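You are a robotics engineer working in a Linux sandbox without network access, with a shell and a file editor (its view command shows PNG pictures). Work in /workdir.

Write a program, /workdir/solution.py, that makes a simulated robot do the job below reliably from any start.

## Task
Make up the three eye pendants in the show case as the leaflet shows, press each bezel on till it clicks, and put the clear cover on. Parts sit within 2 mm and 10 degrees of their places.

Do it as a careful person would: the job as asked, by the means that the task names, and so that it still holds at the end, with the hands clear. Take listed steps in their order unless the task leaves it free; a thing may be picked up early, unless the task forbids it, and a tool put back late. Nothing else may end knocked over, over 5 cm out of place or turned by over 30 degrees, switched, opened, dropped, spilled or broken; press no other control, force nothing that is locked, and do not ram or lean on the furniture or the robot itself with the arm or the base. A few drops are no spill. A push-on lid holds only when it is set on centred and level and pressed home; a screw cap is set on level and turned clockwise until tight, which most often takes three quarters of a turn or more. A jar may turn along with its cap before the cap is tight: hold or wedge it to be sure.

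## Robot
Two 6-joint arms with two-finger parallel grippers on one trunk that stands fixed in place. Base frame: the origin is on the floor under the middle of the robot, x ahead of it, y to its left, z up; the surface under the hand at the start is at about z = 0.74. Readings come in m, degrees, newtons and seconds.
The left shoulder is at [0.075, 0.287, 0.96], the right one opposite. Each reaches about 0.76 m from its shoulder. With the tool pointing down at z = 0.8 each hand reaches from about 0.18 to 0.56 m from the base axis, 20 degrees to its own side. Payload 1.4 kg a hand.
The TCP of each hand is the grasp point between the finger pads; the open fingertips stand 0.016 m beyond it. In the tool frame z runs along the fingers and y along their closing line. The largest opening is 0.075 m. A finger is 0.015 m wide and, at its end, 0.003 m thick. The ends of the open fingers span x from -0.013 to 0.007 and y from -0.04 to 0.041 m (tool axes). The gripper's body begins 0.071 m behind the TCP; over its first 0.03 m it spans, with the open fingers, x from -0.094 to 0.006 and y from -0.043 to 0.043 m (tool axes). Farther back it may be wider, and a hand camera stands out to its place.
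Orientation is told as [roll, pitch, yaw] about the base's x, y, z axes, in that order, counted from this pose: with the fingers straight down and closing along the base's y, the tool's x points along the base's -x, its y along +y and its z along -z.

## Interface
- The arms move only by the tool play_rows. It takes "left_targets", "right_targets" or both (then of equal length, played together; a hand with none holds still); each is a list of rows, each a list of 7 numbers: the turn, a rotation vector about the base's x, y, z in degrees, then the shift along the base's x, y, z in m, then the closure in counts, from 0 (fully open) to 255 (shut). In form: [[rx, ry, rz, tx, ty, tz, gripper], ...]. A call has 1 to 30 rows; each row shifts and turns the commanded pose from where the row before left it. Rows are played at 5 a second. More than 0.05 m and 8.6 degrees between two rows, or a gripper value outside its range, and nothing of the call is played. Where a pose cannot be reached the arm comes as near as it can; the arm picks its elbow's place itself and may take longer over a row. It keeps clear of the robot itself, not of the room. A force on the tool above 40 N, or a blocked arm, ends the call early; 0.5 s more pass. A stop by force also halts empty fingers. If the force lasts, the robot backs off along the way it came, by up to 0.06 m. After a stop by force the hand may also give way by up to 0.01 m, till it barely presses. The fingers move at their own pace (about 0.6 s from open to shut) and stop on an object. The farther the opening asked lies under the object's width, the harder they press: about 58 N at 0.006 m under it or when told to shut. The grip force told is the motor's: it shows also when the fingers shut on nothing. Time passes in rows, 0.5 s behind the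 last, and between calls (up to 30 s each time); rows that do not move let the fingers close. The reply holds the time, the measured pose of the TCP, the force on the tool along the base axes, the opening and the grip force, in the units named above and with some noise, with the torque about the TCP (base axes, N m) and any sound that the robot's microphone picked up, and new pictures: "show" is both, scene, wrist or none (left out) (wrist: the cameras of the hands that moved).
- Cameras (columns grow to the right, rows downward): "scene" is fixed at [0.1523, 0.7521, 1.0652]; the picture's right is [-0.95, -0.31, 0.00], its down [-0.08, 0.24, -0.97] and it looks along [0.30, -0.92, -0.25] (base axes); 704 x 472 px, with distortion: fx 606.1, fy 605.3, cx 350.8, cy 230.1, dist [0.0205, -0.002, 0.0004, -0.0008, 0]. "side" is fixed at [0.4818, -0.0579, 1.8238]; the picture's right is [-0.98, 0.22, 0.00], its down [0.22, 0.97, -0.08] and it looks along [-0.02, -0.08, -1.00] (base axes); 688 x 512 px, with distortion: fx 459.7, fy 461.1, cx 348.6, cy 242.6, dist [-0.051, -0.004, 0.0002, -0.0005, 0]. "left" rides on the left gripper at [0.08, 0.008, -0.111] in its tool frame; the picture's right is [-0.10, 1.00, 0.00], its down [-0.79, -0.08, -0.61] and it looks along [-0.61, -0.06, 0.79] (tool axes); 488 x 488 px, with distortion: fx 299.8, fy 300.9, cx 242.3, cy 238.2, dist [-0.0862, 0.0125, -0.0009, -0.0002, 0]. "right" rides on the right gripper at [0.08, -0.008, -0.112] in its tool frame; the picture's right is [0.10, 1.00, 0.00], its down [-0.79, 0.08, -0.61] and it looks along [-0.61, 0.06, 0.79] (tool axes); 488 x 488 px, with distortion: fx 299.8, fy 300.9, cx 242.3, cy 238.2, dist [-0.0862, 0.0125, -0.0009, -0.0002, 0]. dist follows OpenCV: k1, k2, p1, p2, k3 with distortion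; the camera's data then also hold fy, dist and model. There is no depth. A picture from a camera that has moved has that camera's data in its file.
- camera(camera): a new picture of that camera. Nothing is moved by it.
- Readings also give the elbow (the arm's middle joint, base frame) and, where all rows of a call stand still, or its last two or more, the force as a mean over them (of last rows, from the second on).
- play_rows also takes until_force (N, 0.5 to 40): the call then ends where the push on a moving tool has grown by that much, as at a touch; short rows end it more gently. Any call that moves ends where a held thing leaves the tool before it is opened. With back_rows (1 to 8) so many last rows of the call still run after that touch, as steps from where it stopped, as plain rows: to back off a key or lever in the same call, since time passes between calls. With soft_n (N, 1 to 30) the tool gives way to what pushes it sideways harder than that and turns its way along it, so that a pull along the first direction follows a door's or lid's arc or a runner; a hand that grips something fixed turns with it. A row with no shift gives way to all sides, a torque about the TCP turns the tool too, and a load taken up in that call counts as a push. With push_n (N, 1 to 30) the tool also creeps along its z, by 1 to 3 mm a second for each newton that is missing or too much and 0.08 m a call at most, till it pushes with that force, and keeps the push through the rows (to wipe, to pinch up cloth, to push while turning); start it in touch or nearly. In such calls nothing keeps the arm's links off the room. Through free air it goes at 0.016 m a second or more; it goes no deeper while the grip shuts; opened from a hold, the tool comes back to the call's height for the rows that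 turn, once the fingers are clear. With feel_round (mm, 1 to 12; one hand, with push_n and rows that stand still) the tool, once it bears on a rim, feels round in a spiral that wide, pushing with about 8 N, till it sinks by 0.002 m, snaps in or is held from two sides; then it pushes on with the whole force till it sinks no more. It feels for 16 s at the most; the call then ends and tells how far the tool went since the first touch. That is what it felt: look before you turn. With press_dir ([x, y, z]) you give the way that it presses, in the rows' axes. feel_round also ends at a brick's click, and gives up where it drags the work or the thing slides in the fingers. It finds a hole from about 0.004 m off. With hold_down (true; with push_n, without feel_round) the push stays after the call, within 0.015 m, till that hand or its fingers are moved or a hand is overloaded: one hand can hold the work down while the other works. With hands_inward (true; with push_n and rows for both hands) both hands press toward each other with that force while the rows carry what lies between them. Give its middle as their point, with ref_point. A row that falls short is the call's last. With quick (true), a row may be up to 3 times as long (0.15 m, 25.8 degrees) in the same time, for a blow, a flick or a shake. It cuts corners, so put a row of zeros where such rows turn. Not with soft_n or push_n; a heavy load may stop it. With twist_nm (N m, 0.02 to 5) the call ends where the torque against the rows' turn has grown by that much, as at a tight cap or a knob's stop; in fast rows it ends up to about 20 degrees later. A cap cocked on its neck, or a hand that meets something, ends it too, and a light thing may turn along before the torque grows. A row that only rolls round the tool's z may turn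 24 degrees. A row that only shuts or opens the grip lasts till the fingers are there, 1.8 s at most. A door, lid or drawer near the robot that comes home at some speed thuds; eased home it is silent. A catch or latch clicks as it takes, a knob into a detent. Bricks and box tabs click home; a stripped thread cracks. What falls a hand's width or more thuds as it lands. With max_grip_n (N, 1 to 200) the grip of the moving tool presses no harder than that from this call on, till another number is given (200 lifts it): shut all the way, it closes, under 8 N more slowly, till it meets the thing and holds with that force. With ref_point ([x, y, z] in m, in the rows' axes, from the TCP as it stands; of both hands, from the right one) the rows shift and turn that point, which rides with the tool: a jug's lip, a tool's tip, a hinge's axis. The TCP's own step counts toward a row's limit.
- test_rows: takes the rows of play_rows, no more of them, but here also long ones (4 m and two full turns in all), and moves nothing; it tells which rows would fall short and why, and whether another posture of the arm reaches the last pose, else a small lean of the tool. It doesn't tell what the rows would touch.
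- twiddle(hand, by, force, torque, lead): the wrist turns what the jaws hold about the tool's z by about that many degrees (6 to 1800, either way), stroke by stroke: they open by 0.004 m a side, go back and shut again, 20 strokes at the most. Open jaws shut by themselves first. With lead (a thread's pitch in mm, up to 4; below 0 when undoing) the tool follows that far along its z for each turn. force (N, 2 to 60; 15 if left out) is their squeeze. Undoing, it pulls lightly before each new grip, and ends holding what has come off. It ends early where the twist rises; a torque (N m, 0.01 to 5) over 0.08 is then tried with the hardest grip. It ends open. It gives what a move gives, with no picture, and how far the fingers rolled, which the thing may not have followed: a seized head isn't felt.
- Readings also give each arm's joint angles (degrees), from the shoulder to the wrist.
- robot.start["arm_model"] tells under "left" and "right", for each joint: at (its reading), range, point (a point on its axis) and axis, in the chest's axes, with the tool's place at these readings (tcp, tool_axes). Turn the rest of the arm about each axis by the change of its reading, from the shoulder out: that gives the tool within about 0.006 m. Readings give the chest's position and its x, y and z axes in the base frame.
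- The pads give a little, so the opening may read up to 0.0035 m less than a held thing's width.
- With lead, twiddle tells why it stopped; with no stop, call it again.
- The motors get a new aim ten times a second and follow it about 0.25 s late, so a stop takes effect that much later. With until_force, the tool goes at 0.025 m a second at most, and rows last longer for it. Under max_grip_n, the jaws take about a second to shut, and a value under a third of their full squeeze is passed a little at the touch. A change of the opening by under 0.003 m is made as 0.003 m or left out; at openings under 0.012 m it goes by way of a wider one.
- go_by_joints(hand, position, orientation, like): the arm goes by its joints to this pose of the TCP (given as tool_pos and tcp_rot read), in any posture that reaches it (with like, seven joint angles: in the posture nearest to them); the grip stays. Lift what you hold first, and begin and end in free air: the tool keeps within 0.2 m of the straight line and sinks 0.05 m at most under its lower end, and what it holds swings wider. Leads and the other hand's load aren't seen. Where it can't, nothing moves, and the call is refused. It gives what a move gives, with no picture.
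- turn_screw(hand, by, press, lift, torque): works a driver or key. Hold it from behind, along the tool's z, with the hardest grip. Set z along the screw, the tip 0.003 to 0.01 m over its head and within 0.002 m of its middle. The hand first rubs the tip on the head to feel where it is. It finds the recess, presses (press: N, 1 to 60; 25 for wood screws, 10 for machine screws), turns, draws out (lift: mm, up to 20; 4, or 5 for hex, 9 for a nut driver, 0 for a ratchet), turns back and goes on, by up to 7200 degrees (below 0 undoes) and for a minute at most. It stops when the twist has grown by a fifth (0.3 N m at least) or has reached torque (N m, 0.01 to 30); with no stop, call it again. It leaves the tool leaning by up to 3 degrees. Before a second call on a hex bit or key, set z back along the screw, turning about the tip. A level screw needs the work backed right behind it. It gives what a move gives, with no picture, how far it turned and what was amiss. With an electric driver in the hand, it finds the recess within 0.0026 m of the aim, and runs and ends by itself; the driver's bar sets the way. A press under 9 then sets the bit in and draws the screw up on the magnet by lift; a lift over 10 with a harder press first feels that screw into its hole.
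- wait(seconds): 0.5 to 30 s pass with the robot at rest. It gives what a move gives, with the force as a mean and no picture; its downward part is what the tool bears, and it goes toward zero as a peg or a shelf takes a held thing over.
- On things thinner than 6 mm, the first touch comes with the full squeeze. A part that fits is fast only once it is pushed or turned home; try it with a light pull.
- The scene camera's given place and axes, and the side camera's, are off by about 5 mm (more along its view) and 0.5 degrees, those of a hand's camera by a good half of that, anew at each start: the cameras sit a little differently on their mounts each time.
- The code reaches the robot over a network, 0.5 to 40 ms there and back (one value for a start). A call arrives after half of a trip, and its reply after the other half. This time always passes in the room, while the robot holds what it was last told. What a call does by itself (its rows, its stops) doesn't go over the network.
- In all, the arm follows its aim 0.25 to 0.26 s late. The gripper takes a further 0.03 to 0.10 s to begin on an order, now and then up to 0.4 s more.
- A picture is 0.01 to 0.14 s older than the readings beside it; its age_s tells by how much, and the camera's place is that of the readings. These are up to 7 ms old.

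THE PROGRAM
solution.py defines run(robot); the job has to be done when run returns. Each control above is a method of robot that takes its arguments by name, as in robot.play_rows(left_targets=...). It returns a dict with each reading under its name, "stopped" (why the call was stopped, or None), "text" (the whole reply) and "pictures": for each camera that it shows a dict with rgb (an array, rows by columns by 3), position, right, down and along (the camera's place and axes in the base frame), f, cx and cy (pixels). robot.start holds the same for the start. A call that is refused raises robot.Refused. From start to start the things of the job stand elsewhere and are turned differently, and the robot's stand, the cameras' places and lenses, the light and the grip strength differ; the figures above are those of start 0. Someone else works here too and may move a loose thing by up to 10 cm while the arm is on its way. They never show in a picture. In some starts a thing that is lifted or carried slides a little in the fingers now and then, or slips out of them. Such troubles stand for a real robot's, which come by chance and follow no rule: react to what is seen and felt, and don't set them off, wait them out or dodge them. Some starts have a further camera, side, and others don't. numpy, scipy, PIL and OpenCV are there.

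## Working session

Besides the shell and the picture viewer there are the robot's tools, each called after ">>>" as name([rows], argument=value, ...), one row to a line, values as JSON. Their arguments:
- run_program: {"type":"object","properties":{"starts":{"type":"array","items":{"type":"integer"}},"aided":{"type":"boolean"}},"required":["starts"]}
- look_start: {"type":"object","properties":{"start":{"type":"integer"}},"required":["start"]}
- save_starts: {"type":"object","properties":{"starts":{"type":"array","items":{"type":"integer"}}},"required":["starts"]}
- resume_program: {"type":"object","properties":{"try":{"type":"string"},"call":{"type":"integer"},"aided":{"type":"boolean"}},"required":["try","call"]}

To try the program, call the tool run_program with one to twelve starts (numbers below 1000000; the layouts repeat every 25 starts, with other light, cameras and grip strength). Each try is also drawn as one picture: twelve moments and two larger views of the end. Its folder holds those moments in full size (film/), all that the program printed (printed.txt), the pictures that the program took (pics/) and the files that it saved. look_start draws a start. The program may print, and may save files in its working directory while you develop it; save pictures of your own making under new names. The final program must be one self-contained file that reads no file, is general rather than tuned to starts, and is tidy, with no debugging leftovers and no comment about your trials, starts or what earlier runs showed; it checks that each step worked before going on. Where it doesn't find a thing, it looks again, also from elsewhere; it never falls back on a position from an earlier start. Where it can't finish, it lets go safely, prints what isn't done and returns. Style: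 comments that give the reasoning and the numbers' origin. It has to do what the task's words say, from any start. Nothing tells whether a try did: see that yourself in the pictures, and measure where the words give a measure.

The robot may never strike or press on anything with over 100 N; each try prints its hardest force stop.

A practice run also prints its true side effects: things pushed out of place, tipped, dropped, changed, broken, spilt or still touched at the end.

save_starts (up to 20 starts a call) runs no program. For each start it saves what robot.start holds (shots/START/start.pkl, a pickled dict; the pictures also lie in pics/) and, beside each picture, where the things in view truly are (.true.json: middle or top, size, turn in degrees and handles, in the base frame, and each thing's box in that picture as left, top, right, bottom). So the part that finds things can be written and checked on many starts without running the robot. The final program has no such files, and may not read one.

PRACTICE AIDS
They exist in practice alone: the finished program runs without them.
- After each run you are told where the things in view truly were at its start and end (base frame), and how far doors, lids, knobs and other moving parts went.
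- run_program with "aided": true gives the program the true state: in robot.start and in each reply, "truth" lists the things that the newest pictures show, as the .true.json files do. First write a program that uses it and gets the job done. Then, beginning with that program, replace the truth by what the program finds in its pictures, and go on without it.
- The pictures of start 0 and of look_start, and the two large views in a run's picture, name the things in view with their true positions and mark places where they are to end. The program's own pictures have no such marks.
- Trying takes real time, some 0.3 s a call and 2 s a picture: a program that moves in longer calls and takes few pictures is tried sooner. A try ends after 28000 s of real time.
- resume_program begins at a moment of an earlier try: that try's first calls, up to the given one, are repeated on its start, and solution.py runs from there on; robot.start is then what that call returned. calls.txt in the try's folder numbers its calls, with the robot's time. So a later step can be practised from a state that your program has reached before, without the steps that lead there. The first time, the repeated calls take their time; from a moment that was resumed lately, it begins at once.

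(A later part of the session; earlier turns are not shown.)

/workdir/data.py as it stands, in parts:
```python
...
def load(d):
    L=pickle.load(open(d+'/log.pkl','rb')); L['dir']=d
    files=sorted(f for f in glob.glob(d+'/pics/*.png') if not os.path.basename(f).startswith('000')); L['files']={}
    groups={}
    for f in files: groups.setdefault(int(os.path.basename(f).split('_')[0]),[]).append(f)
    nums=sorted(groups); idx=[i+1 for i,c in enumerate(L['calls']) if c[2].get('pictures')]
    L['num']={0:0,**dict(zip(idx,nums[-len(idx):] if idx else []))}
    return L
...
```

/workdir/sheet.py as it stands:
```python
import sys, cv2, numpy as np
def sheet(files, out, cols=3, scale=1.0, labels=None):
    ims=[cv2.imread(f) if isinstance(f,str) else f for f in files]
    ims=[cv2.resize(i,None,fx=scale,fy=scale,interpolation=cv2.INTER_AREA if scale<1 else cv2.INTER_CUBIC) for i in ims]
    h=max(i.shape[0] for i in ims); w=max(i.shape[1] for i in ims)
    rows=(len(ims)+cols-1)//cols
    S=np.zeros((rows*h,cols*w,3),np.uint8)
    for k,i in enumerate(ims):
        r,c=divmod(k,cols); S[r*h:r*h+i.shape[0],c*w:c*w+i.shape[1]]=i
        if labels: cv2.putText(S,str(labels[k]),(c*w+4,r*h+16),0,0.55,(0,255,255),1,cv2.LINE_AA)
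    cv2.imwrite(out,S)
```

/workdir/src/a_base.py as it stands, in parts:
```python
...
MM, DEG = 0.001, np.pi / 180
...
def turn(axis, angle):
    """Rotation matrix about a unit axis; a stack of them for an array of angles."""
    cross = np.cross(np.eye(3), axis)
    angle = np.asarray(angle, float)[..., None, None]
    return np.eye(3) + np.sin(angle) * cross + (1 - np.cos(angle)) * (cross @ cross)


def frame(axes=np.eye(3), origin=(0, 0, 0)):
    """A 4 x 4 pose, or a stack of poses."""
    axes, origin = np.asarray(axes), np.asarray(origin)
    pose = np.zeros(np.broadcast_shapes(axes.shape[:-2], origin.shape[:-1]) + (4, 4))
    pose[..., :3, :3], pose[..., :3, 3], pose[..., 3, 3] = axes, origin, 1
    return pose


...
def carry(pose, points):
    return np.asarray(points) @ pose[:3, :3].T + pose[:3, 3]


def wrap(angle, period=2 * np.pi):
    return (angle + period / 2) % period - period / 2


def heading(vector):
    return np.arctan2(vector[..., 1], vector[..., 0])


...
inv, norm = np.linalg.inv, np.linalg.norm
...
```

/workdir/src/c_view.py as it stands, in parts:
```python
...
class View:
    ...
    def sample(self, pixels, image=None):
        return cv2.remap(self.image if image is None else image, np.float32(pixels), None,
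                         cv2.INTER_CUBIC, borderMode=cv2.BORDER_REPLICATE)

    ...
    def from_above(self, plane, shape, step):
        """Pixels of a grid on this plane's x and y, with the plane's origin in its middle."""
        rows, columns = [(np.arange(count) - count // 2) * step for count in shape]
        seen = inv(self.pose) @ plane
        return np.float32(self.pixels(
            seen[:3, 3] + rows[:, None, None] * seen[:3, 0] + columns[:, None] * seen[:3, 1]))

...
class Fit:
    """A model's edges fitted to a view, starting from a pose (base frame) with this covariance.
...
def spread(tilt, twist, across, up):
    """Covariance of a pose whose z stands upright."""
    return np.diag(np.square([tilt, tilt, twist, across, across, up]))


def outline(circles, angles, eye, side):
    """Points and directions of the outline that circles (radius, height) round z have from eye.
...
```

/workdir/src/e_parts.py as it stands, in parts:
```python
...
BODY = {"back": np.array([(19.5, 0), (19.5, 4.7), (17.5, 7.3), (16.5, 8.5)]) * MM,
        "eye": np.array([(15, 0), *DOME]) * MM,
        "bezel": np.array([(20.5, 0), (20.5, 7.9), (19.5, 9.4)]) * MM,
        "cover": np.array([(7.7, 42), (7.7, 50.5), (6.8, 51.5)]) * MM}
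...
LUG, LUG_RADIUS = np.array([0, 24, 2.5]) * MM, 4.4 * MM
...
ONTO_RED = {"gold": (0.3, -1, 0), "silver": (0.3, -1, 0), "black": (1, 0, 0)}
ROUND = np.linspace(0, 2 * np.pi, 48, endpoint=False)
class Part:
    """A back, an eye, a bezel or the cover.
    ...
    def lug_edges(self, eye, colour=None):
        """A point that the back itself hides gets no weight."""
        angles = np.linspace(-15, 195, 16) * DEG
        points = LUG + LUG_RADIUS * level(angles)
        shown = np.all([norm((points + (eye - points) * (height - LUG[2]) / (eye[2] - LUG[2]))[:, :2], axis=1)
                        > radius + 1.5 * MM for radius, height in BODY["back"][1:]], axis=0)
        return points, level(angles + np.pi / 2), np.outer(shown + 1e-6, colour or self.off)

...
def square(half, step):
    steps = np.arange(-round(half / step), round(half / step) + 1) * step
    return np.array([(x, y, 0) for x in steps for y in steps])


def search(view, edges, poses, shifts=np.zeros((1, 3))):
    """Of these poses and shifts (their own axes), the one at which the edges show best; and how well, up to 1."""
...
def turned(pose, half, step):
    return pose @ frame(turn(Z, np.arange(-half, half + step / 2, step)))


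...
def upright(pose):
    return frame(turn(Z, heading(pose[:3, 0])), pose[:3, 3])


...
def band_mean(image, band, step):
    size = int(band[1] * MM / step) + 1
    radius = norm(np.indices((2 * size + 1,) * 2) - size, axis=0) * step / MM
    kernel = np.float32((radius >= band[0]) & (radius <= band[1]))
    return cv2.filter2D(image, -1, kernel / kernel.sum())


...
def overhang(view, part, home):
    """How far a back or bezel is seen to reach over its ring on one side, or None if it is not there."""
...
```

```bash
cd /workdir; cat t18.py t19.py t20.py dev.py data.py ed.py pv.py; ls runs | tail -40; du -sh runs; df -h . | tail -1
```

```text
"collect views of parts in the case, with truth -> tmp/seats.pkl"
from dev import *
import copy
def samples(d):
    L,rig,V=replay(d); out=[]
    stage={}
    for n,a,k in L['notes']:
        if k.get('stage') in('steep','check'): stage[n]=k['part']
    pn=sorted(L['num'])
    pair={n:(pn[pn.index(n)-1] if 'runs/01' not in d or int(d[5:8])>18 else n-2) for n in stage if n in pn}
    for n,m in pair.items(): stage.setdefault(m,stage[n])
    for v in V:
        if v.n not in stage: continue
        name=stage[v.n]; kind=name.split()[-1]
        c=[t for t in v.truth if t['name']=='show case']
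        if not c: continue
        c=c[0]; Ci=inv(frame(turn(Z,c['yaw']*DEG),(*c['centre'][:2],TABLE)))
        parts=[Part(kd,col,seat) for kd,cols in LEAFLET.items() for col,seat in zip(cols,SEATS)]+[Part('cover','gold')]
        N={'back':'locket back','eye':'locket eye','bezel':'snap bezel','cover':'case cover'}
        for p in parts:
            ts=[t for t in v.truth if t['name']==N[p.kind]]
            es=[carry(Ci,np.array(t['centre'])-(4.5*MM*level(t['yaw']*DEG+np.pi/2) if p.kind=='back' else 0))-p.home[:3,3]-p.height/2*Z for t in ts]
            p.seated=bool(es) and min(norm(e[:2]) for e in es)<.02
            if p.seated: i=np.argmin([norm(e) for e in es]); p.e=es[i]; p.tilt=ts[i]['tilt']; p.dyaw=wrap((ts[i]['yaw']-c['yaw'])*DEG)/DEG
        part=[p for p in parts if p.name==name][0]
        if not part.seated: continue
        w=copy.copy(v); w.rig=copy.copy(rig); w.rig.state=rig.state.copy(); w.rig.doubt=np.diag(np.r_[Rig.SPREAD*.1,Rig.SPREAD*.1,.002,.002,.01]**2)
        w.rig.contents=[carry(p.home,p.shape(2*MM)) for p in parts if p.seated and p.kind!='cover']
        w.arm=copy.copy(v.arm); w.rig.mounts={w.arm:rig.mounts[v.arm]}; w.arm.true_pose=None
        f=follow_case(w)
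        if not f: print(d,v.n,'no case fit'); continue
        out.append(dict(d=d,n=v.n,v=w,part=part,case=w.pose@f.seen,share=f.share))
    by={s['n']:s for s in out}
    return [dict(by[n],looks=[(by[k]['v'],by[k]['case']) for k in(m,n)]) for n,m in pair.items() if n in by and m in by]
if __name__=='__main__':
    S=[] if sys.argv[1]=='new' else pickle.load(open('tmp/seats.pkl','rb'))
    for d in sys.argv[2:]: S=[s for s in S if s['d']!=d]+samples(d)
    pickle.dump(S,open('tmp/seats.pkl','wb'))
    import collections; print(collections.Counter((s['part'].name,s['part'].tilt>2) for s in S))
from dev import *
S=[s for s in pickle.load(open('tmp/seats.pkl','rb')) if s['part'].kind==sys.argv[1]]; ims=[]; lab=[]
S.sort(key=lambda s:-s['part'].tilt)
for s in S[:int(sys.argv[2])]:
    v,p=s['v'],s['part']
    im=v.sample(v.from_above(s['case']@p.home@frame(origin=float(sys.argv[3])*MM*Z),(240,240),.25*MM)); im=np.clip(im/np.percentile(im[40:200,40:200],99.5),0,1)**.6
    im=(im[...,::-1]*255).astype(np.uint8).copy()
    for a in np.arange(0,360,30)*DEG:
        for r in(15.3,19.5): cv2.circle(im,(int(120+r*4*np.cos(a)),int(120+r*4*np.sin(a))),1,(255,255,0))
    ims.append(im); lab.append('%s t%d'%((p.e*1e3).round(1),p.tilt))
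sheet(ims,'tmp/s.png',6,1,lab)
import dev
from dev import *
LOG=[]
dev.dbg=lambda *a,**k: LOG.append(' '.join(str(np.round(x,1) if not isinstance(x,str) and x is not None else x) for x in a).strip())
S=[s for s in pickle.load(open('tmp/seats.pkl','rb')) if s['part'].kind in sys.argv[1:]]
S.sort(key=lambda s:-s['part'].tilt)
for s in S:
    p=s['part']; LOG.clear()
    b,o=off_home(p,s["looks"]); bad=(p.tilt>2)!=(b>1)
    if bad or p.tilt>2 or 'all' in sys.argv: print('BAD' if bad else '',s['d'][5:8]+s['d'][14:],s['n'],p.name,p.tilt,(p.e*1e3).round(1),"b %.2f"%b,*[l[:22] for l in LOG])
"""offline helpers: program namespace + rebuilding rig/views from logs"""
import glob,sys,os,pickle,cv2,numpy as np
from data import *
from sheet import sheet
np.set_printoptions(precision=2,suppress=True,linewidth=190)
def dbg(*a,**k): pass
for f in sorted(glob.glob('/workdir/src/[a-z]_*.py')): exec(compile(open(f).read(),f,'exec'))
class Stub:
    def __init__(s,L): s.start=L['start']
def rebuild(L):
    robot=Stub(L); arms={n:Arm(robot,n) for n in('left','right')}; rig=Rig(robot,arms.values()); views=[]
    for n,(name,kw,r) in enumerate(L['calls'],1):
        if 'time' in r:
            for a in arms.values(): a.read(r)
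        for c in r.get('pictures',{}):
            if c in arms: v=View(rig,arms[c],pic(L,n,c)); v.n=n; v.truth=r.get('truth',[]); views.append(v)
    return rig,arms,views
def show(v,fits=(),sc=2,mask=None,crop=None,gain=150):
    im=np.clip(255*np.clip(v.image[...,::-1]*gain/255,0,1)**.8,0,255).astype(np.uint8); im=cv2.resize(im,None,fx=sc,fy=sc,interpolation=cv2.INTER_CUBIC)
    if mask is not None: cv2.drawContours(im,cv2.findContours(cv2.resize(mask.astype(np.uint8),None,fx=sc,fy=sc,interpolation=0),1,1)[0],-1,(255,255,0))
    for f in fits:
        for p,u,m,s in zip(*f.trace):
            if s: cv2.circle(im,tuple(np.round(((p+.5)*sc-.5)*8).astype(int)),8,(0,255,0) if u and abs(m)<.8 else (255,0,255),-1,cv2.LINE_AA,3)
    if crop is not None: im=cv2.getRectSubPix(im,(int(crop[2]*sc),int(crop[3]*sc)),(float(crop[0]*sc),float(crop[1]*sc)))
    return im
def truths(L):
    "all truth entries seen, by name"
    out={}
    for r in [L['start']]+[c[2] for c in L['calls']]:
        for t in r.get('truth',[]): out.setdefault((t['name'],tuple(np.round(t['centre'],2))),t)
    return list(out.values())
def calibrated(d):
    L=load(d); rig,arms,views=rebuild(L); rig.state,rig.doubt=[x.copy() for x in pickle.load(open('/workdir/tmp/rigs.pkl','rb'))[d]]
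    for v in views: v.hand=v.hand_mask()
    return L,rig,arms,views
KEYS=['back gold','eye green','back silver','eye blue','back black','eye orange','cover','bezel gold','bezel silver','bezel black']
def true_parts(L):
    "key -> truth; order of the truth lists gives the colour (needs all in view somewhere)"
    lists=[r['truth'] for r in [L['start']]+[c[2] for c in L['calls']] if r.get('truth')]
    key=lambda t:(t['name'],tuple(np.round(t['centre'],2)))
    out={}
    for name,keys in(('locket back',KEYS[0:6:2]),('locket eye',KEYS[1:6:2]),('snap bezel',KEYS[7:]),('case cover',['cover']),('show case',['case'])):
        items={key(t):t for l in lists for t in l if t['name']==name}
        before={k:set() for k in items}
        for l in lists:
            ks=[key(t) for t in l if t['name']==name]
            for i,k in enumerate(ks): before[k]|=set(ks[:i])
        for _ in range(3):
            for k in before: before[k]|=set().union(*[before[j] for j in before[k]])
        for kk,k in zip(keys,sorted(items,key=lambda k:len(before[k]))): out[kk]=items[k]
    return out
def replay(d):
    "views with the rig state that the run had then"
    L=load(d); rig,arms,views=rebuild(L); S={n:k['rig'] for n,a,k in L['notes'] if 'rig' in k}
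    def each():
        for v in views:
            if v.n in S: rig.state=S[v.n].copy()
            v.hand=v.hand_mask(); yield v
    return L,rig,each()
"""load logged runs"""
import pickle,cv2,numpy as np,glob,os
def load(d):
    L=pickle.load(open(d+'/log.pkl','rb')); L['dir']=d
    files=sorted(f for f in glob.glob(d+'/pics/*.png') if not os.path.basename(f).startswith('000')); L['files']={}
    groups={}
    for f in files: groups.setdefault(int(os.path.basename(f).split('_')[0]),[]).append(f)
    nums=sorted(groups); idx=[i+1 for i,c in enumerate(L['calls']) if c[2].get('pictures')]
    L['num']={0:0,**dict(zip(idx,nums[-len(idx):] if idx else []))}
    return L
def pic(L,n,cam=None):
    "picture dict of call n (1-based; 0 = start)"
    P=(L['calls'][n-1][2] if n else L['start'])['pictures']; cam=cam or list(P)[0]
    return {**P[cam],'rgb':cv2.imread('%s/pics/%03d_%s.png'%(L['dir'],L['num'][n],cam))[...,::-1].copy()}
"tiny edit helper"
class F:
    def __init__(s,name): s.p='/workdir/src/'+name; s.t=open(s.p).read()
    def rep(s,a,b):
        assert s.t.count(a)==1,(s.t.count(a),a[:80]); s.t=s.t.replace(a,b); return s
    def between(s,a,b,new):
        "replace from the start of a up to (not incl.) b; b None = end"
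        assert s.t.count(a)==1,(s.t.count(a),a[:80]); i=s.t.index(a); j=len(s.t) if b is None else s.t.index(b,i+1); s.t=s.t[:i]+new+s.t[j:]; return s
    def save(s): compile(s.t,s.p,'exec'); open(s.p,'w').write(s.t)
"python pv.py dir n1 n2 ... [-c cx,cy,w,h] [-s scale] [-k cols]: montage of a run's pictures"
import sys,glob,cv2,numpy as np
from sheet import sheet
from data import *
a=sys.argv[1:]; o={'-c':'244,170,300,300','-s':'1.3','-k':'4'}
for k in o:
    if k in a: i=a.index(k); o[k]=a[i+1]; del a[i:i+2]
cx,cy,w,h=map(int,o['-c'].split(',')); ims=[]; L=load(a[0])
for n in a[1:]:
    im=cv2.getRectSubPix(pic(L,int(n))['rgb'][...,::-1].copy(),(w,h),(cx,cy)).astype(float)
    ims.append(np.clip(255*(im/np.percentile(im,99.5))**.75,0,255).astype(np.uint8))
sheet(ims,'tmp/s.png',int(o['-k']),float(o['-s']),a[1:])
011_start4
012_start10
012_start13
012_start14
012_start19
012_start20
012_start22
012_start27
012_start3
012_start32
012_start41
013_start15
013_start23
014_start19
014_start23
014_start6
015_start15
015_start23
015_start48
016_start9
017_start9
018_start9
019_start12
019_start9
020_start0
020_start18
020_start9
021_start0
021_start12
021_start18
021_start9
022_start0
022_start12
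022_start18
022_start23
022_start9
023_start10
023_start14
023_start16
023_start19
1.6G	runs
/dev/vda        252G  5.6G   76G   7% /
```

```bash
cd /workdir; time python t19.py back 36 6.5; time python t20.py back
```

```text
 01423 35 gold back 9 [ 4.  -0.9  2.8] b 3.33 off 5.4 25.0 [ 1.3 -4.
 0210 141 silver back 9 [-4.4  3.2  3.8] b 4.00 off 4.0 30.0 [-0.5  1.
 0210 158 silver back 8 [-4.2  3.2  2.8] b 4.40 off 7.5 16.0 [3.  4.1 
 0210 174 silver back 8 [-3.2  3.   2.8] b 4.41 off 7.5 30.0 [3.1 3.6 
 01548 37 gold back 7 [-2.9  0.7  2.8] b 3.60 off 4.1 27.0 [0.1 3.2 
 01548 97 black back 7 [-2.5 -0.2  2.8] b 2.31 off 3.9 5.0 [0.6 3.4 2
 01912 160 black back 5 [-0.3  0.1  1.8] b 2.80 off 2.0 21.0 [-0.4  0.
 02314 420 black back 5 [1.  1.5 2.8] b 3.20 off 3.5 24.0 [1.2 2.4 
 02314 434 black back 5 [1.  1.5 2.8] b 3.33 off 3.4 25.0 [1.4 2.1 
 02314 447 black back 5 [1.  1.5 2.8] b 2.80 off 3.0 21.0 [1.3 2.3 
BAD 02314 190 silver back 0 [ 1.   0.4 -0.2] b 1.69 off 2.9 4.0 [-0.8 -0.3
BAD 02314 238 silver back 0 [-0.1 -0.5 -0.2] b 2.53 off 4.3 3.0 [-2.  -0.9
BAD 02314 254 silver back 0 [ 1.   0.4 -0.2] b 1.60 off 2.7 4.0 [ 0.1 -0.5
BAD 02314 297 silver back 0 [-0.2 -0.5 -0.2] b 1.93 off 3.3 3.0 [-1.6 -0.6
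BAD 02314 312 silver back 0 [ 0.9  0.4 -0.2] b 1.63 off 2.8 5.0 [-0.2 -0.7
BAD 02316 120 gold back 0 [ 0.5 -0.9 -0.2] b 1.01 off 1.7 1.0 [ 1.3 -1.1
real	0m1.244s
user	0m0.902s
sys	0m0.516s

real	0m2.516s
user	0m2.148s
sys	0m0.563s
```

View /workdir/tmp/s.png

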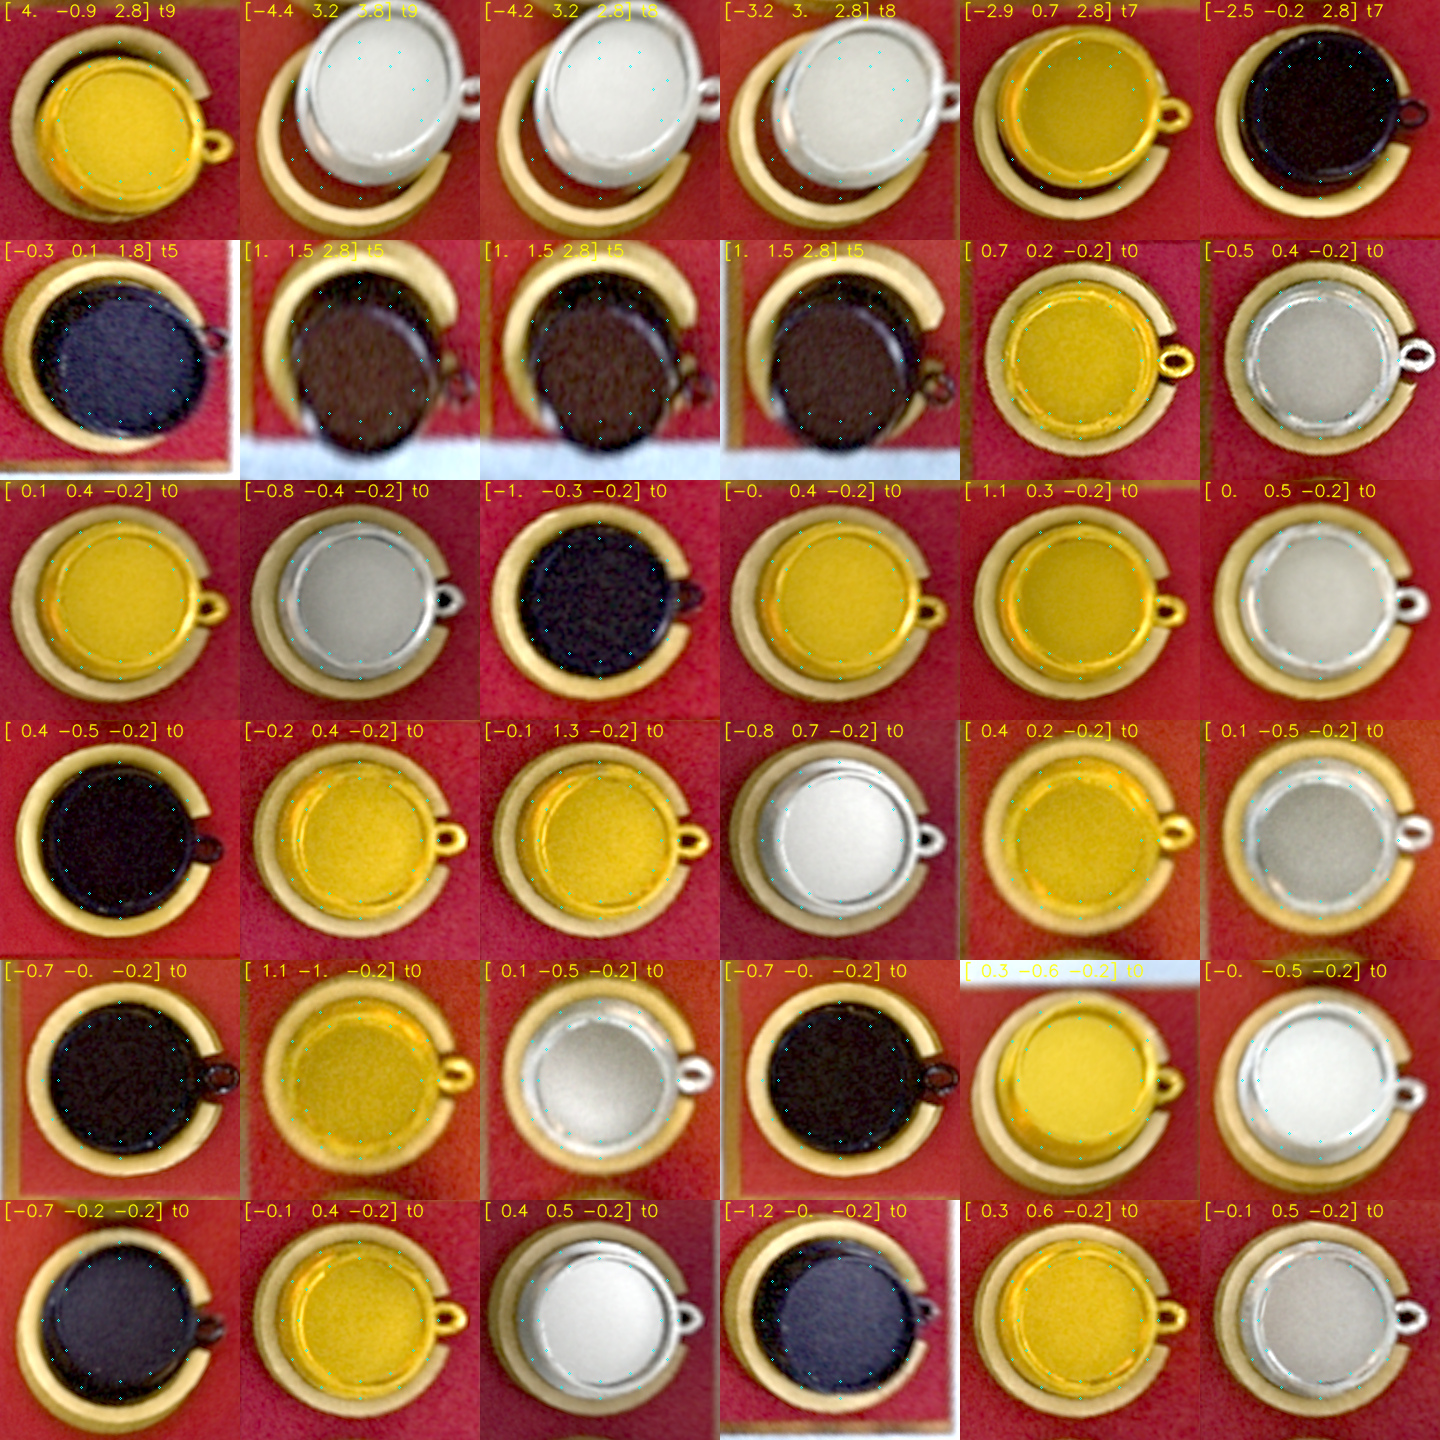

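```bash
cd /workdir; cat > t37.py <<'EOF'
"recess-floor cue on labelled backs"
from dev import *
S=[s for s in pickle.load(open('tmp/seats.pkl','rb')) if s['part'].kind=='back']
S.sort(key=lambda s:(-s['part'].tilt))
REC=np.array([(float(sys.argv[1]),8.5),(float(sys.argv[1]),6.5)])*MM
def edges(eye): 
    return *outline(REC,ROUND,eye,-1),np.zeros((len(ROUND),3))
def smooth_disc(v,home):
    "offset at which the floor is the smoothest"
    step=.35*MM; n=181
    px=v.from_above(home@frame(origin=7.5*MM*Z),(n,n),step); im=np.log(np.maximum(v.sample(px),0)+.15)
    im=cv2.GaussianBlur(im,None,1.0)
    g=np.sqrt((np.gradient(im,axis=0)**2+np.gradient(im,axis=1)**2).sum(-1)).astype(np.float32)
    g=np.tanh(g/.03)
    sc=band_mean(g,(14,16),step)-band_mean(g,(9,13),step)
    r=norm(np.indices((n,n))-n//2,axis=0)*step
    sc[r>12*MM]=-9
    i=np.array(np.unravel_index(sc.argmax(),sc.shape))
    return home[:3,:3]@np.r_[(i-n//2)*step,0],sc.max()
rows=[]
for s in S:
    p=s['part']; res=[]
    for how in(0,1):
        system,shifts,q=[],[],[]
        for v,case in s['looks']:
            home=case@p.home
            if how==0:
                pose,sc=search(v,edges,[home],square(10*MM,.7*MM))
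                fit=Fit(v,edges,pose,spread(1e-3,1e-3,3*MM,.01*MM),(2,1.5),faint=.02)
                sh=(fit.pose-home)[:3,3]; sc=fit.share
            else: sh,sc=smooth_disc(v,home)
            ray=carry(home,p.height*Z)-v.pose[:3,3]
            system.append(np.c_[np.eye(2),-ray[:2]/ray[2]]); shifts.append(sh[:2]); q.append(sc)
        off=np.linalg.lstsq(np.vstack([*system,.1*Z]),np.r_[np.ravel(shifts),0],rcond=None)[0]
        res.append((off@case[:3,:3]*1e3,min(q),norm(shifts,axis=1).mean()*1e3))
    flat=max(norm(m[:,2]) for m in system)
    rows.append((p.colour,p.tilt>2,s['d'][5:8]+s['d'][14:],s['n'],flat,res))
for c in('gold','silver','black'):
    for r in rows:
        if r[0]==c: print(c,'UNSEATED' if r[1] else '',r[2],r[3],'%.1f'%r[4],*['| %s %.2f %.1f'%(o.round(1),q,m) for o,q,m in r[5]])
EOF
python t37.py 15.3
```

```text
gold UNSEATED 01423 35 0.9 | [ 2.2 -1.6 10.2] 0.50 9.0 | [4.  0.3 0.8] 0.30 4.0
gold UNSEATED 01548 37 0.9 | [ 0.9 -0.1  0.2] 0.46 4.9 | [-1.7 -1.1  1.8] 0.32 2.0
gold  01419 35 0.6 | [-1.   4.1 -6.5] 0.60 4.9 | [-0.1 -0.7 -0.2] 0.24 0.7
gold  01423 49 0.8 | [-5.5  5.6  0.1] 0.58 7.9 | [ 0.1  0.8 -1. ] 0.29 0.4
gold  01523 34 1.0 | [-4.5  9.4 -9.1] 0.56 4.2 | [ 0.1  0.2 -0.5] 0.28 0.2
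gold  01548 51 0.6 | [-5.9  2.6  4.4] 0.38 8.4 | [ 0.5  0.2 -1.8] 0.36 1.2
gold  01912 82 0.5 | [ 6.4  7.  -3.3] 0.54 8.6 | [-1.  -1.4  2.3] 0.19 1.2
gold  01912 101 0.5 | [-11.2  -2.5  11.4] 0.52 9.4 | [-0.1 -0.1 -1.3] 0.18 1.3
gold  0199 92 0.5 | [-2.1 10.4 11.4] 0.48 9.3 | [-2.2  0.8  2.9] 0.17 2.1
gold  0209 89 0.5 | [-1.6 10.4 10.7] 0.42 9.2 | [ 1.8 -0.2 -2.6] 0.17 1.7
gold  0210 108 1.0 | [-2.4 -1.4  3.3] 0.50 4.1 | [ 0.  -0.5 -0.4] 0.42 0.9
gold  02112 87 0.5 | [-4.7 -2.5 15.2] 0.48 8.4 | [ 0.4  0.7 -1.5] 0.18 0.7
gold  02118 82 0.5 | [ 3.7 -0.6 10.9] 0.62 8.2 | [-0.3 -0.8  0.6] 0.16 0.7
gold  0219 84 0.5 | [-6.4  7.1 -2.5] 0.48 10.4 | [-0.7 -0.9  1.1] 0.17 1.3
gold  02310 121 0.5 | [ 4.6 -2.9 17. ] 0.50 8.7 | [ 1.7 -0.5 -1. ] 0.16 2.1
gold  02314 104 0.7 | [ 0.2 -0.2  0.3] 0.92 0.4 | [ 0.1 -0.4 -0.5] 0.38 0.6
gold  02316 120 1.1 | [-0.4 -0.5  6.3] 0.62 6.2 | [ 0.4 -0.6 -0.6] 0.43 1.2
gold  02319 100 0.5 | [-2.   2.2  4.8] 0.58 3.9 | [ 1.1 -0.4 -1.6] 0.22 1.0
silver UNSEATED 0210 141 1.0 | [-1.5  4.8 -1.1] 0.48 5.3 | [-3.8  4.5  1.2] 0.45 6.9
silver UNSEATED 0210 158 1.0 | [-5.1  4.6  5. ] 0.69 11.1 | [-3.8  4.   0.9] 0.45 6.3
silver UNSEATED 0210 174 1.0 | [-5.8  3.3  6.2] 0.50 10.8 | [-2.1  4.6 -0.3] 0.38 4.9
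silver  01419 57 0.6 | [0.1 0.3 0.3] 0.62 0.4 | [-0.6  0.1  0.7] 0.34 0.5
silver  01423 69 0.7 | [-0.4  5.  -5. ] 0.60 2.1 | [ 0.   0.1 -0.4] 0.36 0.2
silver  01548 75 0.6 | [-0.4  2.9 -3.4] 0.48 2.3 | [ 0.4  0.8 -0.8] 0.36 0.6
silver  01912 136 0.7 | [-0.1 -0.3  1.5] 0.85 1.0 | [-0.6 -0.1 -0.3] 0.45 0.7
silver  0199 118 0.5 | [-2.6  4.6 -0.1] 0.42 5.4 | [-0.2  0.1  1. ] 0.33 0.4
silver  0209 122 0.5 | [-2.9  4.9  1.4] 0.40 5.7 | [-0.3  0.1 -0.2] 0.32 0.4
silver  0210 188 1.0 | [-0.2 -0.2 -0.4] 0.56 0.5 | [ 0.6 -0.4 -0.6] 0.56 1.2
silver  02112 125 0.8 | [ 0.2 -0.1  0.4] 0.71 0.5 | [ 0.1 -0.4 -0.3] 0.48 0.5
silver  02118 109 0.5 | [-0.3 -0.6  1.7] 0.62 0.7 | [ 0.2  0.  -0.2] 0.35 0.2
silver  0219 113 0.6 | [-2.6 -2.1  5. ] 0.38 4.7 | [-0.8 -0.1 -0.9] 0.38 1.1
silver  02310 151 0.7 | [0.  0.2 0.7] 0.71 0.4 | [-0.1  0.5 -0.2] 0.49 0.5
silver  02314 190 1.0 | [-0.3  1.1  0.4] 0.69 0.8 | [ 0.5  0.1 -0.7] 0.55 0.6
silver  02314 238 1.1 | [-0.4  0.4  0.4] 0.69 0.3 | [ 0.1 -0.5 -0.5] 0.58 0.2
silver  02314 254 1.2 | [0.3 0.4 0.5] 0.60 0.7 | [ 0.5 -0.  -0.4] 0.56 0.2
silver  02314 297 1.1 | [-0.5  0.7  0.5] 0.69 0.5 | [-0.  -0.1 -0.7] 0.56 0.7
silver  02314 312 1.2 | [0.2 0.4 0.4] 0.56 0.6 | [ 0.6  0.1 -0.6] 0.56 0.4
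silver  02314 362 1.0 | [ 0.8  0.6 -0.8] 0.67 0.6 | [ 0.3 -0.4 -0.3] 0.53 0.5
silver  02316 171 1.0 | [-1.7  0.5  3.3] 0.52 3.4 | [ 0.  -0.4 -0.1] 0.56 0.5
silver  02319 126 0.5 | [-0.8 -0.5  3.4] 0.60 1.6 | [0.  0.3 0. ] 0.32 0.3
black UNSEATED 01548 97 0.6 | [ 8.6  1.5 -9.7] 0.27 9.3 | [-5.5  1.8  4.1] 0.23 6.7
black UNSEATED 01912 160 1.1 | [1.8 2.4 4.9] 0.52 7.9 | [0.7 0.2 2. ] 0.11 3.3
black UNSEATED 02314 420 1.3 | [1.7 2.4 6.7] 0.58 8.9 | [1.2 0.3 1.8] 0.16 3.2
black UNSEATED 02314 434 1.2 | [-9.4  5.9  9.9] 0.38 9.8 | [ 3.1 -2.5 -1.8] 0.12 2.2
black UNSEATED 02314 447 1.3 | [ 0.2 -5.7 -3.9] 0.42 7.5 | [1.2 3.3 4.6] 0.14 4.7
black  01423 90 0.7 | [-0.1 -7.   5.7] 0.35 9.9 | [  0.4 -15.   20.3] 0.09 4.8
black  01548 111 0.6 | [  3.6 -19.3  29.8] 0.29 9.8 | [-1.8  4.3 -3.5] 0.17 3.1
black  0199 170 0.5 | [ 4.5 -5.   2.1] 0.38 8.6 | [1.9 2.  6.8] 0.16 3.4
black  0209 168 0.5 | [ 2.1 -6.1  6.3] 0.33 8.7 | [0.8 0.9 6.2] 0.16 3.1
black  0210 213 0.9 | [ 2.9 -5.2 10.8] 0.33 7.9 | [-0.2 -0.3 -0.4] 0.21 0.6
black  02112 155 1.1 | [ 1.4 -1.1  5.5] 0.48 6.4 | [ 0.6 -0.9  1.3] 0.11 2.0
black  02118 135 0.5 | [-8.9 -7.1 10.3] 0.35 9.7 | [ 3.9  1.  -4.3] 0.10 3.1
black  0219 158 0.5 | [-0.6 -8.6 -0.4] 0.40 8.5 | [ 1.3 -2.4  1.1] 0.14 3.3
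black  02310 178 0.5 | [ 4.5 -3.8 17.8] 0.40 8.6 | [-4.8  1.7 -7.7] 0.08 3.9
black  02316 207 1.2 | [ 0.3 -2.   8.7] 0.33 7.9 | [-0.1 -0.1 -0.3] 0.28 0.4
black  02319 162 0.5 | [ 4.5  1.  10. ] 0.31 8.4 | [1.4 1.  2.3] 0.13 3.6
```

```bash
cd /workdir; cat > t38.py <<'EOF'
"lug cue + overhang on labelled backs"
from dev import *
S=[s for s in pickle.load(open('tmp/seats.pkl','rb')) if s['part'].kind=='back']
S.sort(key=lambda s:(s['part'].colour,-s['part'].tilt))
for s in S:
    p=s['part']; out=[]
    for v,case in s['looks']:
        home=case@p.home; e=lambda eye: p.lug_edges(eye, ONTO_RED[p.colour])
        a=search(v,e,turned(home,6*DEG,DEG),square(.7*MM,.7*MM))[1]
        pose,b=search(v,e,turned(home,35*DEG,DEG),square(.7*MM,.7*MM))
        n=(e((inv(home)@v.pose)[:3,3])[2].any(1)&(np.abs(e((inv(home)@v.pose)[:3,3])[2]).sum(1)>.1)).sum()
        o=overhang(v,p,home)
        out.append('| %.2f %.2f %4.0f n%2d oh %.1f'%(a,b,heading((inv(home)@pose)[:3,0])/DEG,n,-1 if o is None else norm(o)*1e3))
    print(p.colour[:3],'UN' if p.tilt>2 else '  ',s['d'][5:8]+s['d'][14:],s['n'],'%.0f'%p.dyaw,*out)
EOF
python t38.py
```

```text
bla UN 01548 97 -4 | 0.76 0.76    4 n16 oh 4.0 | 0.75 0.75    3 n16 oh 3.8
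bla UN 01912 160 11 | 0.86 0.86    5 n16 oh 1.1 | 0.52 0.57  -32 n13 oh 2.9
bla UN 02314 420 -16 | 0.30 0.69  -26 n16 oh 2.6 | 0.19 0.38  -25 n16 oh 4.4
bla UN 02314 434 -16 | 0.27 0.81  -26 n16 oh 2.8 | 0.33 0.41  -24 n16 oh 4.0
bla UN 02314 447 -16 | 0.45 0.55  -22 n16 oh 1.9 | 0.23 0.50  -24 n16 oh 4.0
bla    01423 90 3 | 0.88 0.88    6 n16 oh 0.9 | 0.88 0.88    6 n16 oh 0.5
bla    01548 111 -5 | 0.86 0.86   -6 n16 oh 0.5 | 0.83 0.83   -4 n16 oh 0.7
bla    0199 170 0 | 0.86 0.86   -2 n16 oh 0.7 | 0.68 0.68    2 n16 oh 1.7
bla    0209 168 0 | 0.79 0.79   -2 n16 oh 0.2 | 0.57 0.57    2 n16 oh 1.2
bla    0210 213 1 | 0.84 0.84    5 n15 oh 0.7 | 0.83 0.83   -1 n16 oh 0.5
bla    02112 155 0 | 0.84 0.84    3 n16 oh 0.3 | 0.61 0.61    3 n13 oh 0.7
bla    02118 135 -1 | 0.81 0.81   -2 n16 oh 0.3 | 0.67 0.67   -3 n16 oh 0.2
bla    0219 158 0 | 0.84 0.84   -2 n16 oh 0.5 | 0.66 0.66    2 n16 oh 0.9
bla    02310 178 1 | 0.64 0.64    1 n16 oh 0.6 | 0.74 0.74   -2 n16 oh 0.7
bla    02316 207 0 | 0.77 0.77    2 n16 oh 0.7 | 0.51 0.51   -4 n10 oh 0.7
bla    02319 162 -2 | 0.71 0.71   -1 n16 oh 0.7 | 0.75 0.75    3 n16 oh 0.4
gol UN 01423 35 -5 | 0.58 0.61   24 n13 oh 6.2 | 0.24 0.63   27 n16 oh 4.5
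gol UN 01548 37 -5 | 0.56 0.61  -27 n14 oh 4.5 | 0.90 0.90    6 n16 oh 3.7
gol    01419 35 -2 | 1.00 1.00   -1 n16 oh 0.5 | 0.99 0.99   -1 n16 oh 0.4
gol    01423 49 -4 | 0.92 0.92   -2 n16 oh 0.7 | 0.96 0.96   -2 n16 oh 0.8
gol    01523 34 -6 | 0.74 0.74   -2 n13 oh 1.2 | 0.82 0.82   -3 n16 oh 0.9
gol    01548 51 -4 | 0.85 0.85   -3 n16 oh 0.4 | 0.77 0.77   -3 n16 oh 0.3
gol    01912 82 0 | 0.97 0.97   -1 n16 oh 1.0 | 0.98 0.98   -2 n16 oh 0.5
gol    01912 101 -1 | 0.99 0.99    0 n16 oh 0.8 | 0.98 0.98    0 n16 oh 0.8
gol    0199 92 -1 | 0.95 0.95    1 n16 oh 0.5 | 0.95 0.95    0 n16 oh 0.7
gol    0209 89 -1 | 0.95 0.95   -2 n16 oh 1.0 | 0.95 0.95   -3 n16 oh 0.7
gol    0210 108 3 | 0.69 0.69    2 n12 oh 1.2 | 0.95 0.95    3 n16 oh 1.5
gol    02112 87 1 | 0.98 0.98   -1 n16 oh 0.8 | 0.97 0.97    2 n16 oh 0.5
gol    02118 82 0 | 0.97 0.97    3 n16 oh 0.6 | 0.99 0.99    1 n16 oh 1.0
gol    0219 84 -1 | 0.96 0.96    1 n16 oh 0.3 | 0.96 0.96    0 n16 oh 0.2
gol    02310 121 2 | 0.92 0.92    0 n16 oh 1.5 | 0.94 0.94    3 n16 oh 0.9
gol    02314 104 0 | 0.98 0.98   -2 n16 oh 0.7 | 0.99 0.99   -1 n16 oh 0.7
gol    02316 120 -1 | 0.92 0.92   -1 n15 oh 1.9 | 0.78 0.78    1 n13 oh 1.5
gol    02319 100 -2 | 0.99 0.99   -3 n16 oh 0.5 | 0.99 0.99   -3 n16 oh 0.7
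sil UN 0210 141 0 | 0.48 0.61  -32 n13 oh 0.8 | 0.10 0.42   15 n16 oh 7.2
sil UN 0210 158 2 | 0.49 0.64  -20 n14 oh 7.8 | 0.09 0.41   16 n16 oh 7.2
sil UN 0210 174 2 | 0.46 0.61  -34 n13 oh 7.9 | 0.57 0.57   -1 n15 oh 7.1
sil    01419 57 1 | 1.00 1.00    2 n16 oh 0.6 | 1.00 1.00    3 n16 oh 0.3
sil    01423 69 1 | 0.99 0.99    1 n16 oh 1.1 | 0.99 0.99    0 n16 oh 0.7
sil    01548 75 -2 | 0.99 0.99    0 n16 oh 1.2 | 0.99 0.99   -3 n16 oh 0.6
sil    01912 136 -3 | 0.99 0.99   -1 n16 oh 0.3 | 1.00 1.00   -2 n16 oh 1.0
sil    0199 118 -1 | 0.97 0.97   -1 n16 oh 0.9 | 0.98 0.98    0 n16 oh 0.3
sil    0209 122 -2 | 0.97 0.97    0 n16 oh 0.6 | 0.99 0.99   -3 n16 oh 0.5
sil    0210 188 -2 | 0.81 0.81   -3 n13 oh 1.7 | 0.96 0.96   -1 n16 oh 0.7
sil    02112 125 0 | 0.99 0.99   -2 n16 oh 1.1 | 0.99 0.99    1 n16 oh 0.9
sil    02118 109 0 | 1.00 1.00    2 n16 oh 0.3 | 1.00 1.00    2 n16 oh 0.9
sil    0219 113 -3 | 0.97 0.97   -3 n16 oh 1.0 | 0.99 0.99    0 n16 oh 0.5
sil    02310 151 0 | 0.99 0.99    0 n16 oh 1.0 | 0.97 0.97    0 n16 oh 0.7
sil    02314 190 -3 | 0.96 0.96   -2 n16 oh 4.2 | 1.00 1.00   -2 n16 oh 1.5
sil    02314 238 -3 | 0.97 0.97   -3 n16 oh 7.0 | 0.99 0.99   -1 n16 oh 1.6
sil    02314 254 -3 | 0.97 0.97   -4 n16 oh 3.5 | 1.00 1.00   -2 n16 oh 1.9
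sil    02314 297 -4 | 0.97 0.97   -3 n16 oh 5.3 | 1.00 1.00   -2 n16 oh 1.3
sil    02314 312 -5 | 0.96 0.96   -6 n16 oh 4.0 | 1.00 1.00   -4 n16 oh 1.5
sil    02314 362 -1 | 1.00 1.00    1 n16 oh 1.3 | 0.93 0.93    1 n15 oh 1.1
sil    02316 171 -1 | 1.00 1.00    1 n16 oh 1.3 | 0.75 0.75   -3 n12 oh 1.3
sil    02319 126 0 | 0.98 0.98   -2 n16 oh 0.5 | 1.00 1.00   -1 n16 oh 1.0
```

```bash
cd /workdir; cat t35.py; cat t36.py; cat why.py
```

```text
"back views -> tmp/lug.pkl ; prints yaw errors"
from dev import *
import copy
out=[]
for d in sys.argv[1:]:
    L,rig,views=replay(d); N={n:k for n,a,k in L['notes'] if 'back' in str(k.get('part')) and 'pose' in k}
    for v in views:
        if v.n not in N: continue
        k=N[v.n]; t=[t for t in v.truth if t['name']=='locket back' and norm(np.array(t['centre'][:2])-k['pose'][:2,3])<.03]
        if not t: continue
        v2=copy.copy(v); v2.rig=copy.copy(rig); v2.rig.state=rig.state.copy(); v2.arm=copy.copy(v.arm); v2.rig.mounts={v2.arm:rig.mounts[v.arm]}; v2.arm.robot=None; v2.arm.true_pose=None; v2.has={}
        out.append(dict(d=d,n=v.n,view=v2,t=t[0],pose=k['pose'],stage=k['stage'],part=k['part']))
pickle.dump(out,open('tmp/lug.pkl','wb')); print(len(out))
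for s in out:
    if s['d'].endswith('023_start14'): print(s['n'],s['part'][:3],s['stage'][:2],s['t']['yaw'],'%.0f'%(wrap(heading(s['pose'][:3,0])-s['t']['yaw']*DEG)/DEG),end=' | ')
"truth of the checked part in the case frame"
from dev import *
d=sys.argv[1]; L=pickle.load(open(d+'/log.pkl','rb')); NAME={'back':'locket back','eye':'locket eye','bezel':'snap bezel','cover':'case cover'}; land=None
for n,a,k in L['notes']:
    if a[:1]==('   landed',): land=a[1]
    if a[:1]==('  move',): mv=a[2][0]+' %d %d'%(a[5],a[4])
    if a[:1]==('  check',):
        T=L['calls'][n-1][2]['truth']; c=[t for t in T if t['name']=='show case'][0]; C=frame(turn(Z,c['yaw']*DEG),(*c['centre'][:2],TABLE)); kind=a[1].split()[-1]
        seat=SEATS[[i for i in range(3) if a[1].split()[0] in (('gold','green'),('silver','blue'),('black','orange'))[i]][0]] if kind!='cover' else np.zeros(3)
        ts=[t for t in T if t['name']==NAME[kind]]
        if not ts: continue
        def off(t): return carry(inv(C),np.array(t['centre'])-(kind=='back')*4.5*MM*level(t['yaw']*DEG+np.pi/2))-seat
        t=min(ts,key=lambda t:norm(off(t)[:2]))
        if len(sys.argv)<3 or t['tilt']>1 or a[2]>1: print(n,a[1],mv,'bad %.1f'%a[2],'true',(C[:3,:3]@off(t))[:2]*1e3,'z',t['centre'][2],'tilt',t['tilt'],'yaw',wrap(t['yaw']-c['yaw'],360) if kind=='back' else '','landed',None if land is None else land[:3].round(1))
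        land=None
import sys
from data import *
for d in sys.argv[1:]:
    L=load(d)
    for n,(name,k,r) in enumerate(L['calls'],1):
        t=[l for l in r['text'].split('\n') if not l.startswith(('time','left_','right_','chest','right joints','stops so far','left joints','picture','The right','The left')) and l.strip()]
        if t and name!='camera': h='left' if 'left_targets' in k else 'right'; print(d[-7:],n,' | '.join(t)[:330],r.get(h+'_joint angles'),r.get(h+'_tool_pos'),r.get(h+'_wrist_force'))
```

```bash
cd /workdir; cat > t39.py <<'EOF'
"lug heading error by model"
from dev import *
S=pickle.load(open('tmp/lug.pkl','rb'))
def torus(part,R,r,h):
    prof=np.array([(R+r*np.cos(a),h+r*np.sin(a)) for a in np.linspace(-90,90,7)*DEG])*MM
    def e(eye):
        c=LUG*[1,1,0]; angles=np.linspace(-15,195,16)*DEG
        points,lines=outline(prof,angles,eye-c,1); points=points+c
        shown=np.all([norm((points+(eye-points)*((height-points[:,2])/(eye[2]-points[:,2]))[:,None])[:,:2],axis=1)>radius+1.5*MM for radius,height in BODY['back'][1:]],axis=0)
        return points,lines,np.outer(shown+1e-6,part.off)
    return e
rows=[]
for s in S:
    v=s['view']; p=Part('back',s['part'].split()[0]); t=s['t']
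    if t['tilt']>3: continue
    pose=upright(s['pose']); pose=frame(turn(Z,t['yaw']*DEG),pose[:3,3])
    ray=pose[:3,3]-v.pose[:3,3]; el=np.arctan2(-ray[2],norm(ray[:2]))/DEG; az=wrap(heading(pose[:3,1])-heading(ray))/DEG
    f=Fit(v,p.round_edges,pose,spread(DEG,1e-3,3*MM,3*MM),(2.5,1.5,1.5))
    r=[]
    for e in(p.lug_edges,torus(p,3.1,1.3,2.5),torus(p,3.1,1.3,1.8),torus(p,3.3,1.3,2.5),torus(p,3.1,1.3,3.2)):
        q,sc=search(v,e,turned(f.pose,15*DEG,DEG)); r+=[wrap(heading(q[:3,0])-t['yaw']*DEG)/DEG,sc]
    rows.append((el,abs(az),np.sign(az),*r,s['stage']=='examine'))
R=np.array(rows)
for lo,hi in((0,25),(25,35),(35,45),(45,60),(60,90)):
  for alo,ahi in((0,60),(60,120),(120,180)):
    m=(R[:,0]>=lo)&(R[:,0]<hi)&(R[:,1]>=alo)&(R[:,1]<ahi)
    if m.any(): print(lo,alo,m.sum(),*['| %.1f %.1f %.0f s%.2f'%((R[m,k]*R[m,2]).mean(),np.sqrt((R[m,k]**2).mean()),np.abs(R[m,k]).max(),R[m,k+1].mean()) for k in(3,5,7,9,11)])
EOF
python t39.py
```

```text
0 0 5 | 13.6 13.9 15 s0.03 | 11.2 12.1 15 s0.03 | 13.8 14.0 15 s0.02 | 10.8 12.0 15 s0.03 | 9.0 11.6 15 s0.06
0 120 5 | 3.0 7.2 9 s0.46 | 7.6 8.6 11 s0.59 | 0.2 5.9 7 s0.70 | 7.0 8.7 11 s0.59 | 6.8 12.4 15 s0.40
25 0 25 | 1.8 6.8 15 s0.19 | -0.4 7.8 14 s0.27 | 2.5 7.5 15 s0.18 | -2.2 8.4 15 s0.27 | -8.5 11.3 15 s0.29
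25 120 13 | 0.5 7.7 15 s0.56 | 1.2 8.3 15 s0.59 | 0.6 7.4 15 s0.58 | 1.1 8.2 15 s0.57 | 2.2 8.4 14 s0.52
35 0 24 | -0.2 3.5 12 s0.38 | -1.5 6.4 15 s0.29 | 1.2 3.3 8 s0.37 | -0.6 5.9 13 s0.26 | -0.5 7.6 14 s0.23
35 60 1 | 0.0 0.0 0 s0.83 | 0.0 0.0 0 s0.84 | -2.0 2.0 2 s0.85 | 0.0 0.0 0 s0.84 | 1.0 1.0 1 s0.83
35 120 13 | 1.2 5.6 15 s0.63 | 1.1 3.6 8 s0.65 | 0.6 3.8 10 s0.66 | 1.5 4.0 8 s0.61 | 1.3 5.4 13 s0.53
45 0 29 | 1.4 2.3 6 s0.66 | 1.9 2.6 7 s0.58 | 1.0 1.8 6 s0.66 | 1.6 2.4 6 s0.52 | 2.0 2.9 6 s0.46
45 60 3 | 1.3 2.2 3 s0.90 | 2.0 2.9 4 s0.88 | 1.0 2.4 3 s0.88 | 2.0 2.9 4 s0.85 | 3.3 3.7 5 s0.87
45 120 39 | 1.3 3.1 11 s0.72 | 1.3 2.1 4 s0.73 | 0.6 1.6 4 s0.77 | 1.3 2.1 4 s0.71 | 1.9 2.6 5 s0.66
60 0 18 | 1.1 1.7 3 s0.90 | 1.2 1.8 3 s0.89 | 0.9 1.6 3 s0.90 | 1.0 1.6 3 s0.84 | 1.5 2.1 4 s0.84
60 60 9 | 2.1 2.5 4 s0.87 | 2.1 2.5 4 s0.87 | 1.6 2.2 3 s0.86 | 2.0 2.4 4 s0.85 | 2.8 3.1 4 s0.87
60 120 13 | 1.3 1.5 3 s0.85 | 1.3 1.5 3 s0.85 | 0.8 1.3 2 s0.88 | 1.3 1.5 3 s0.84 | 1.6 1.8 3 s0.82
```

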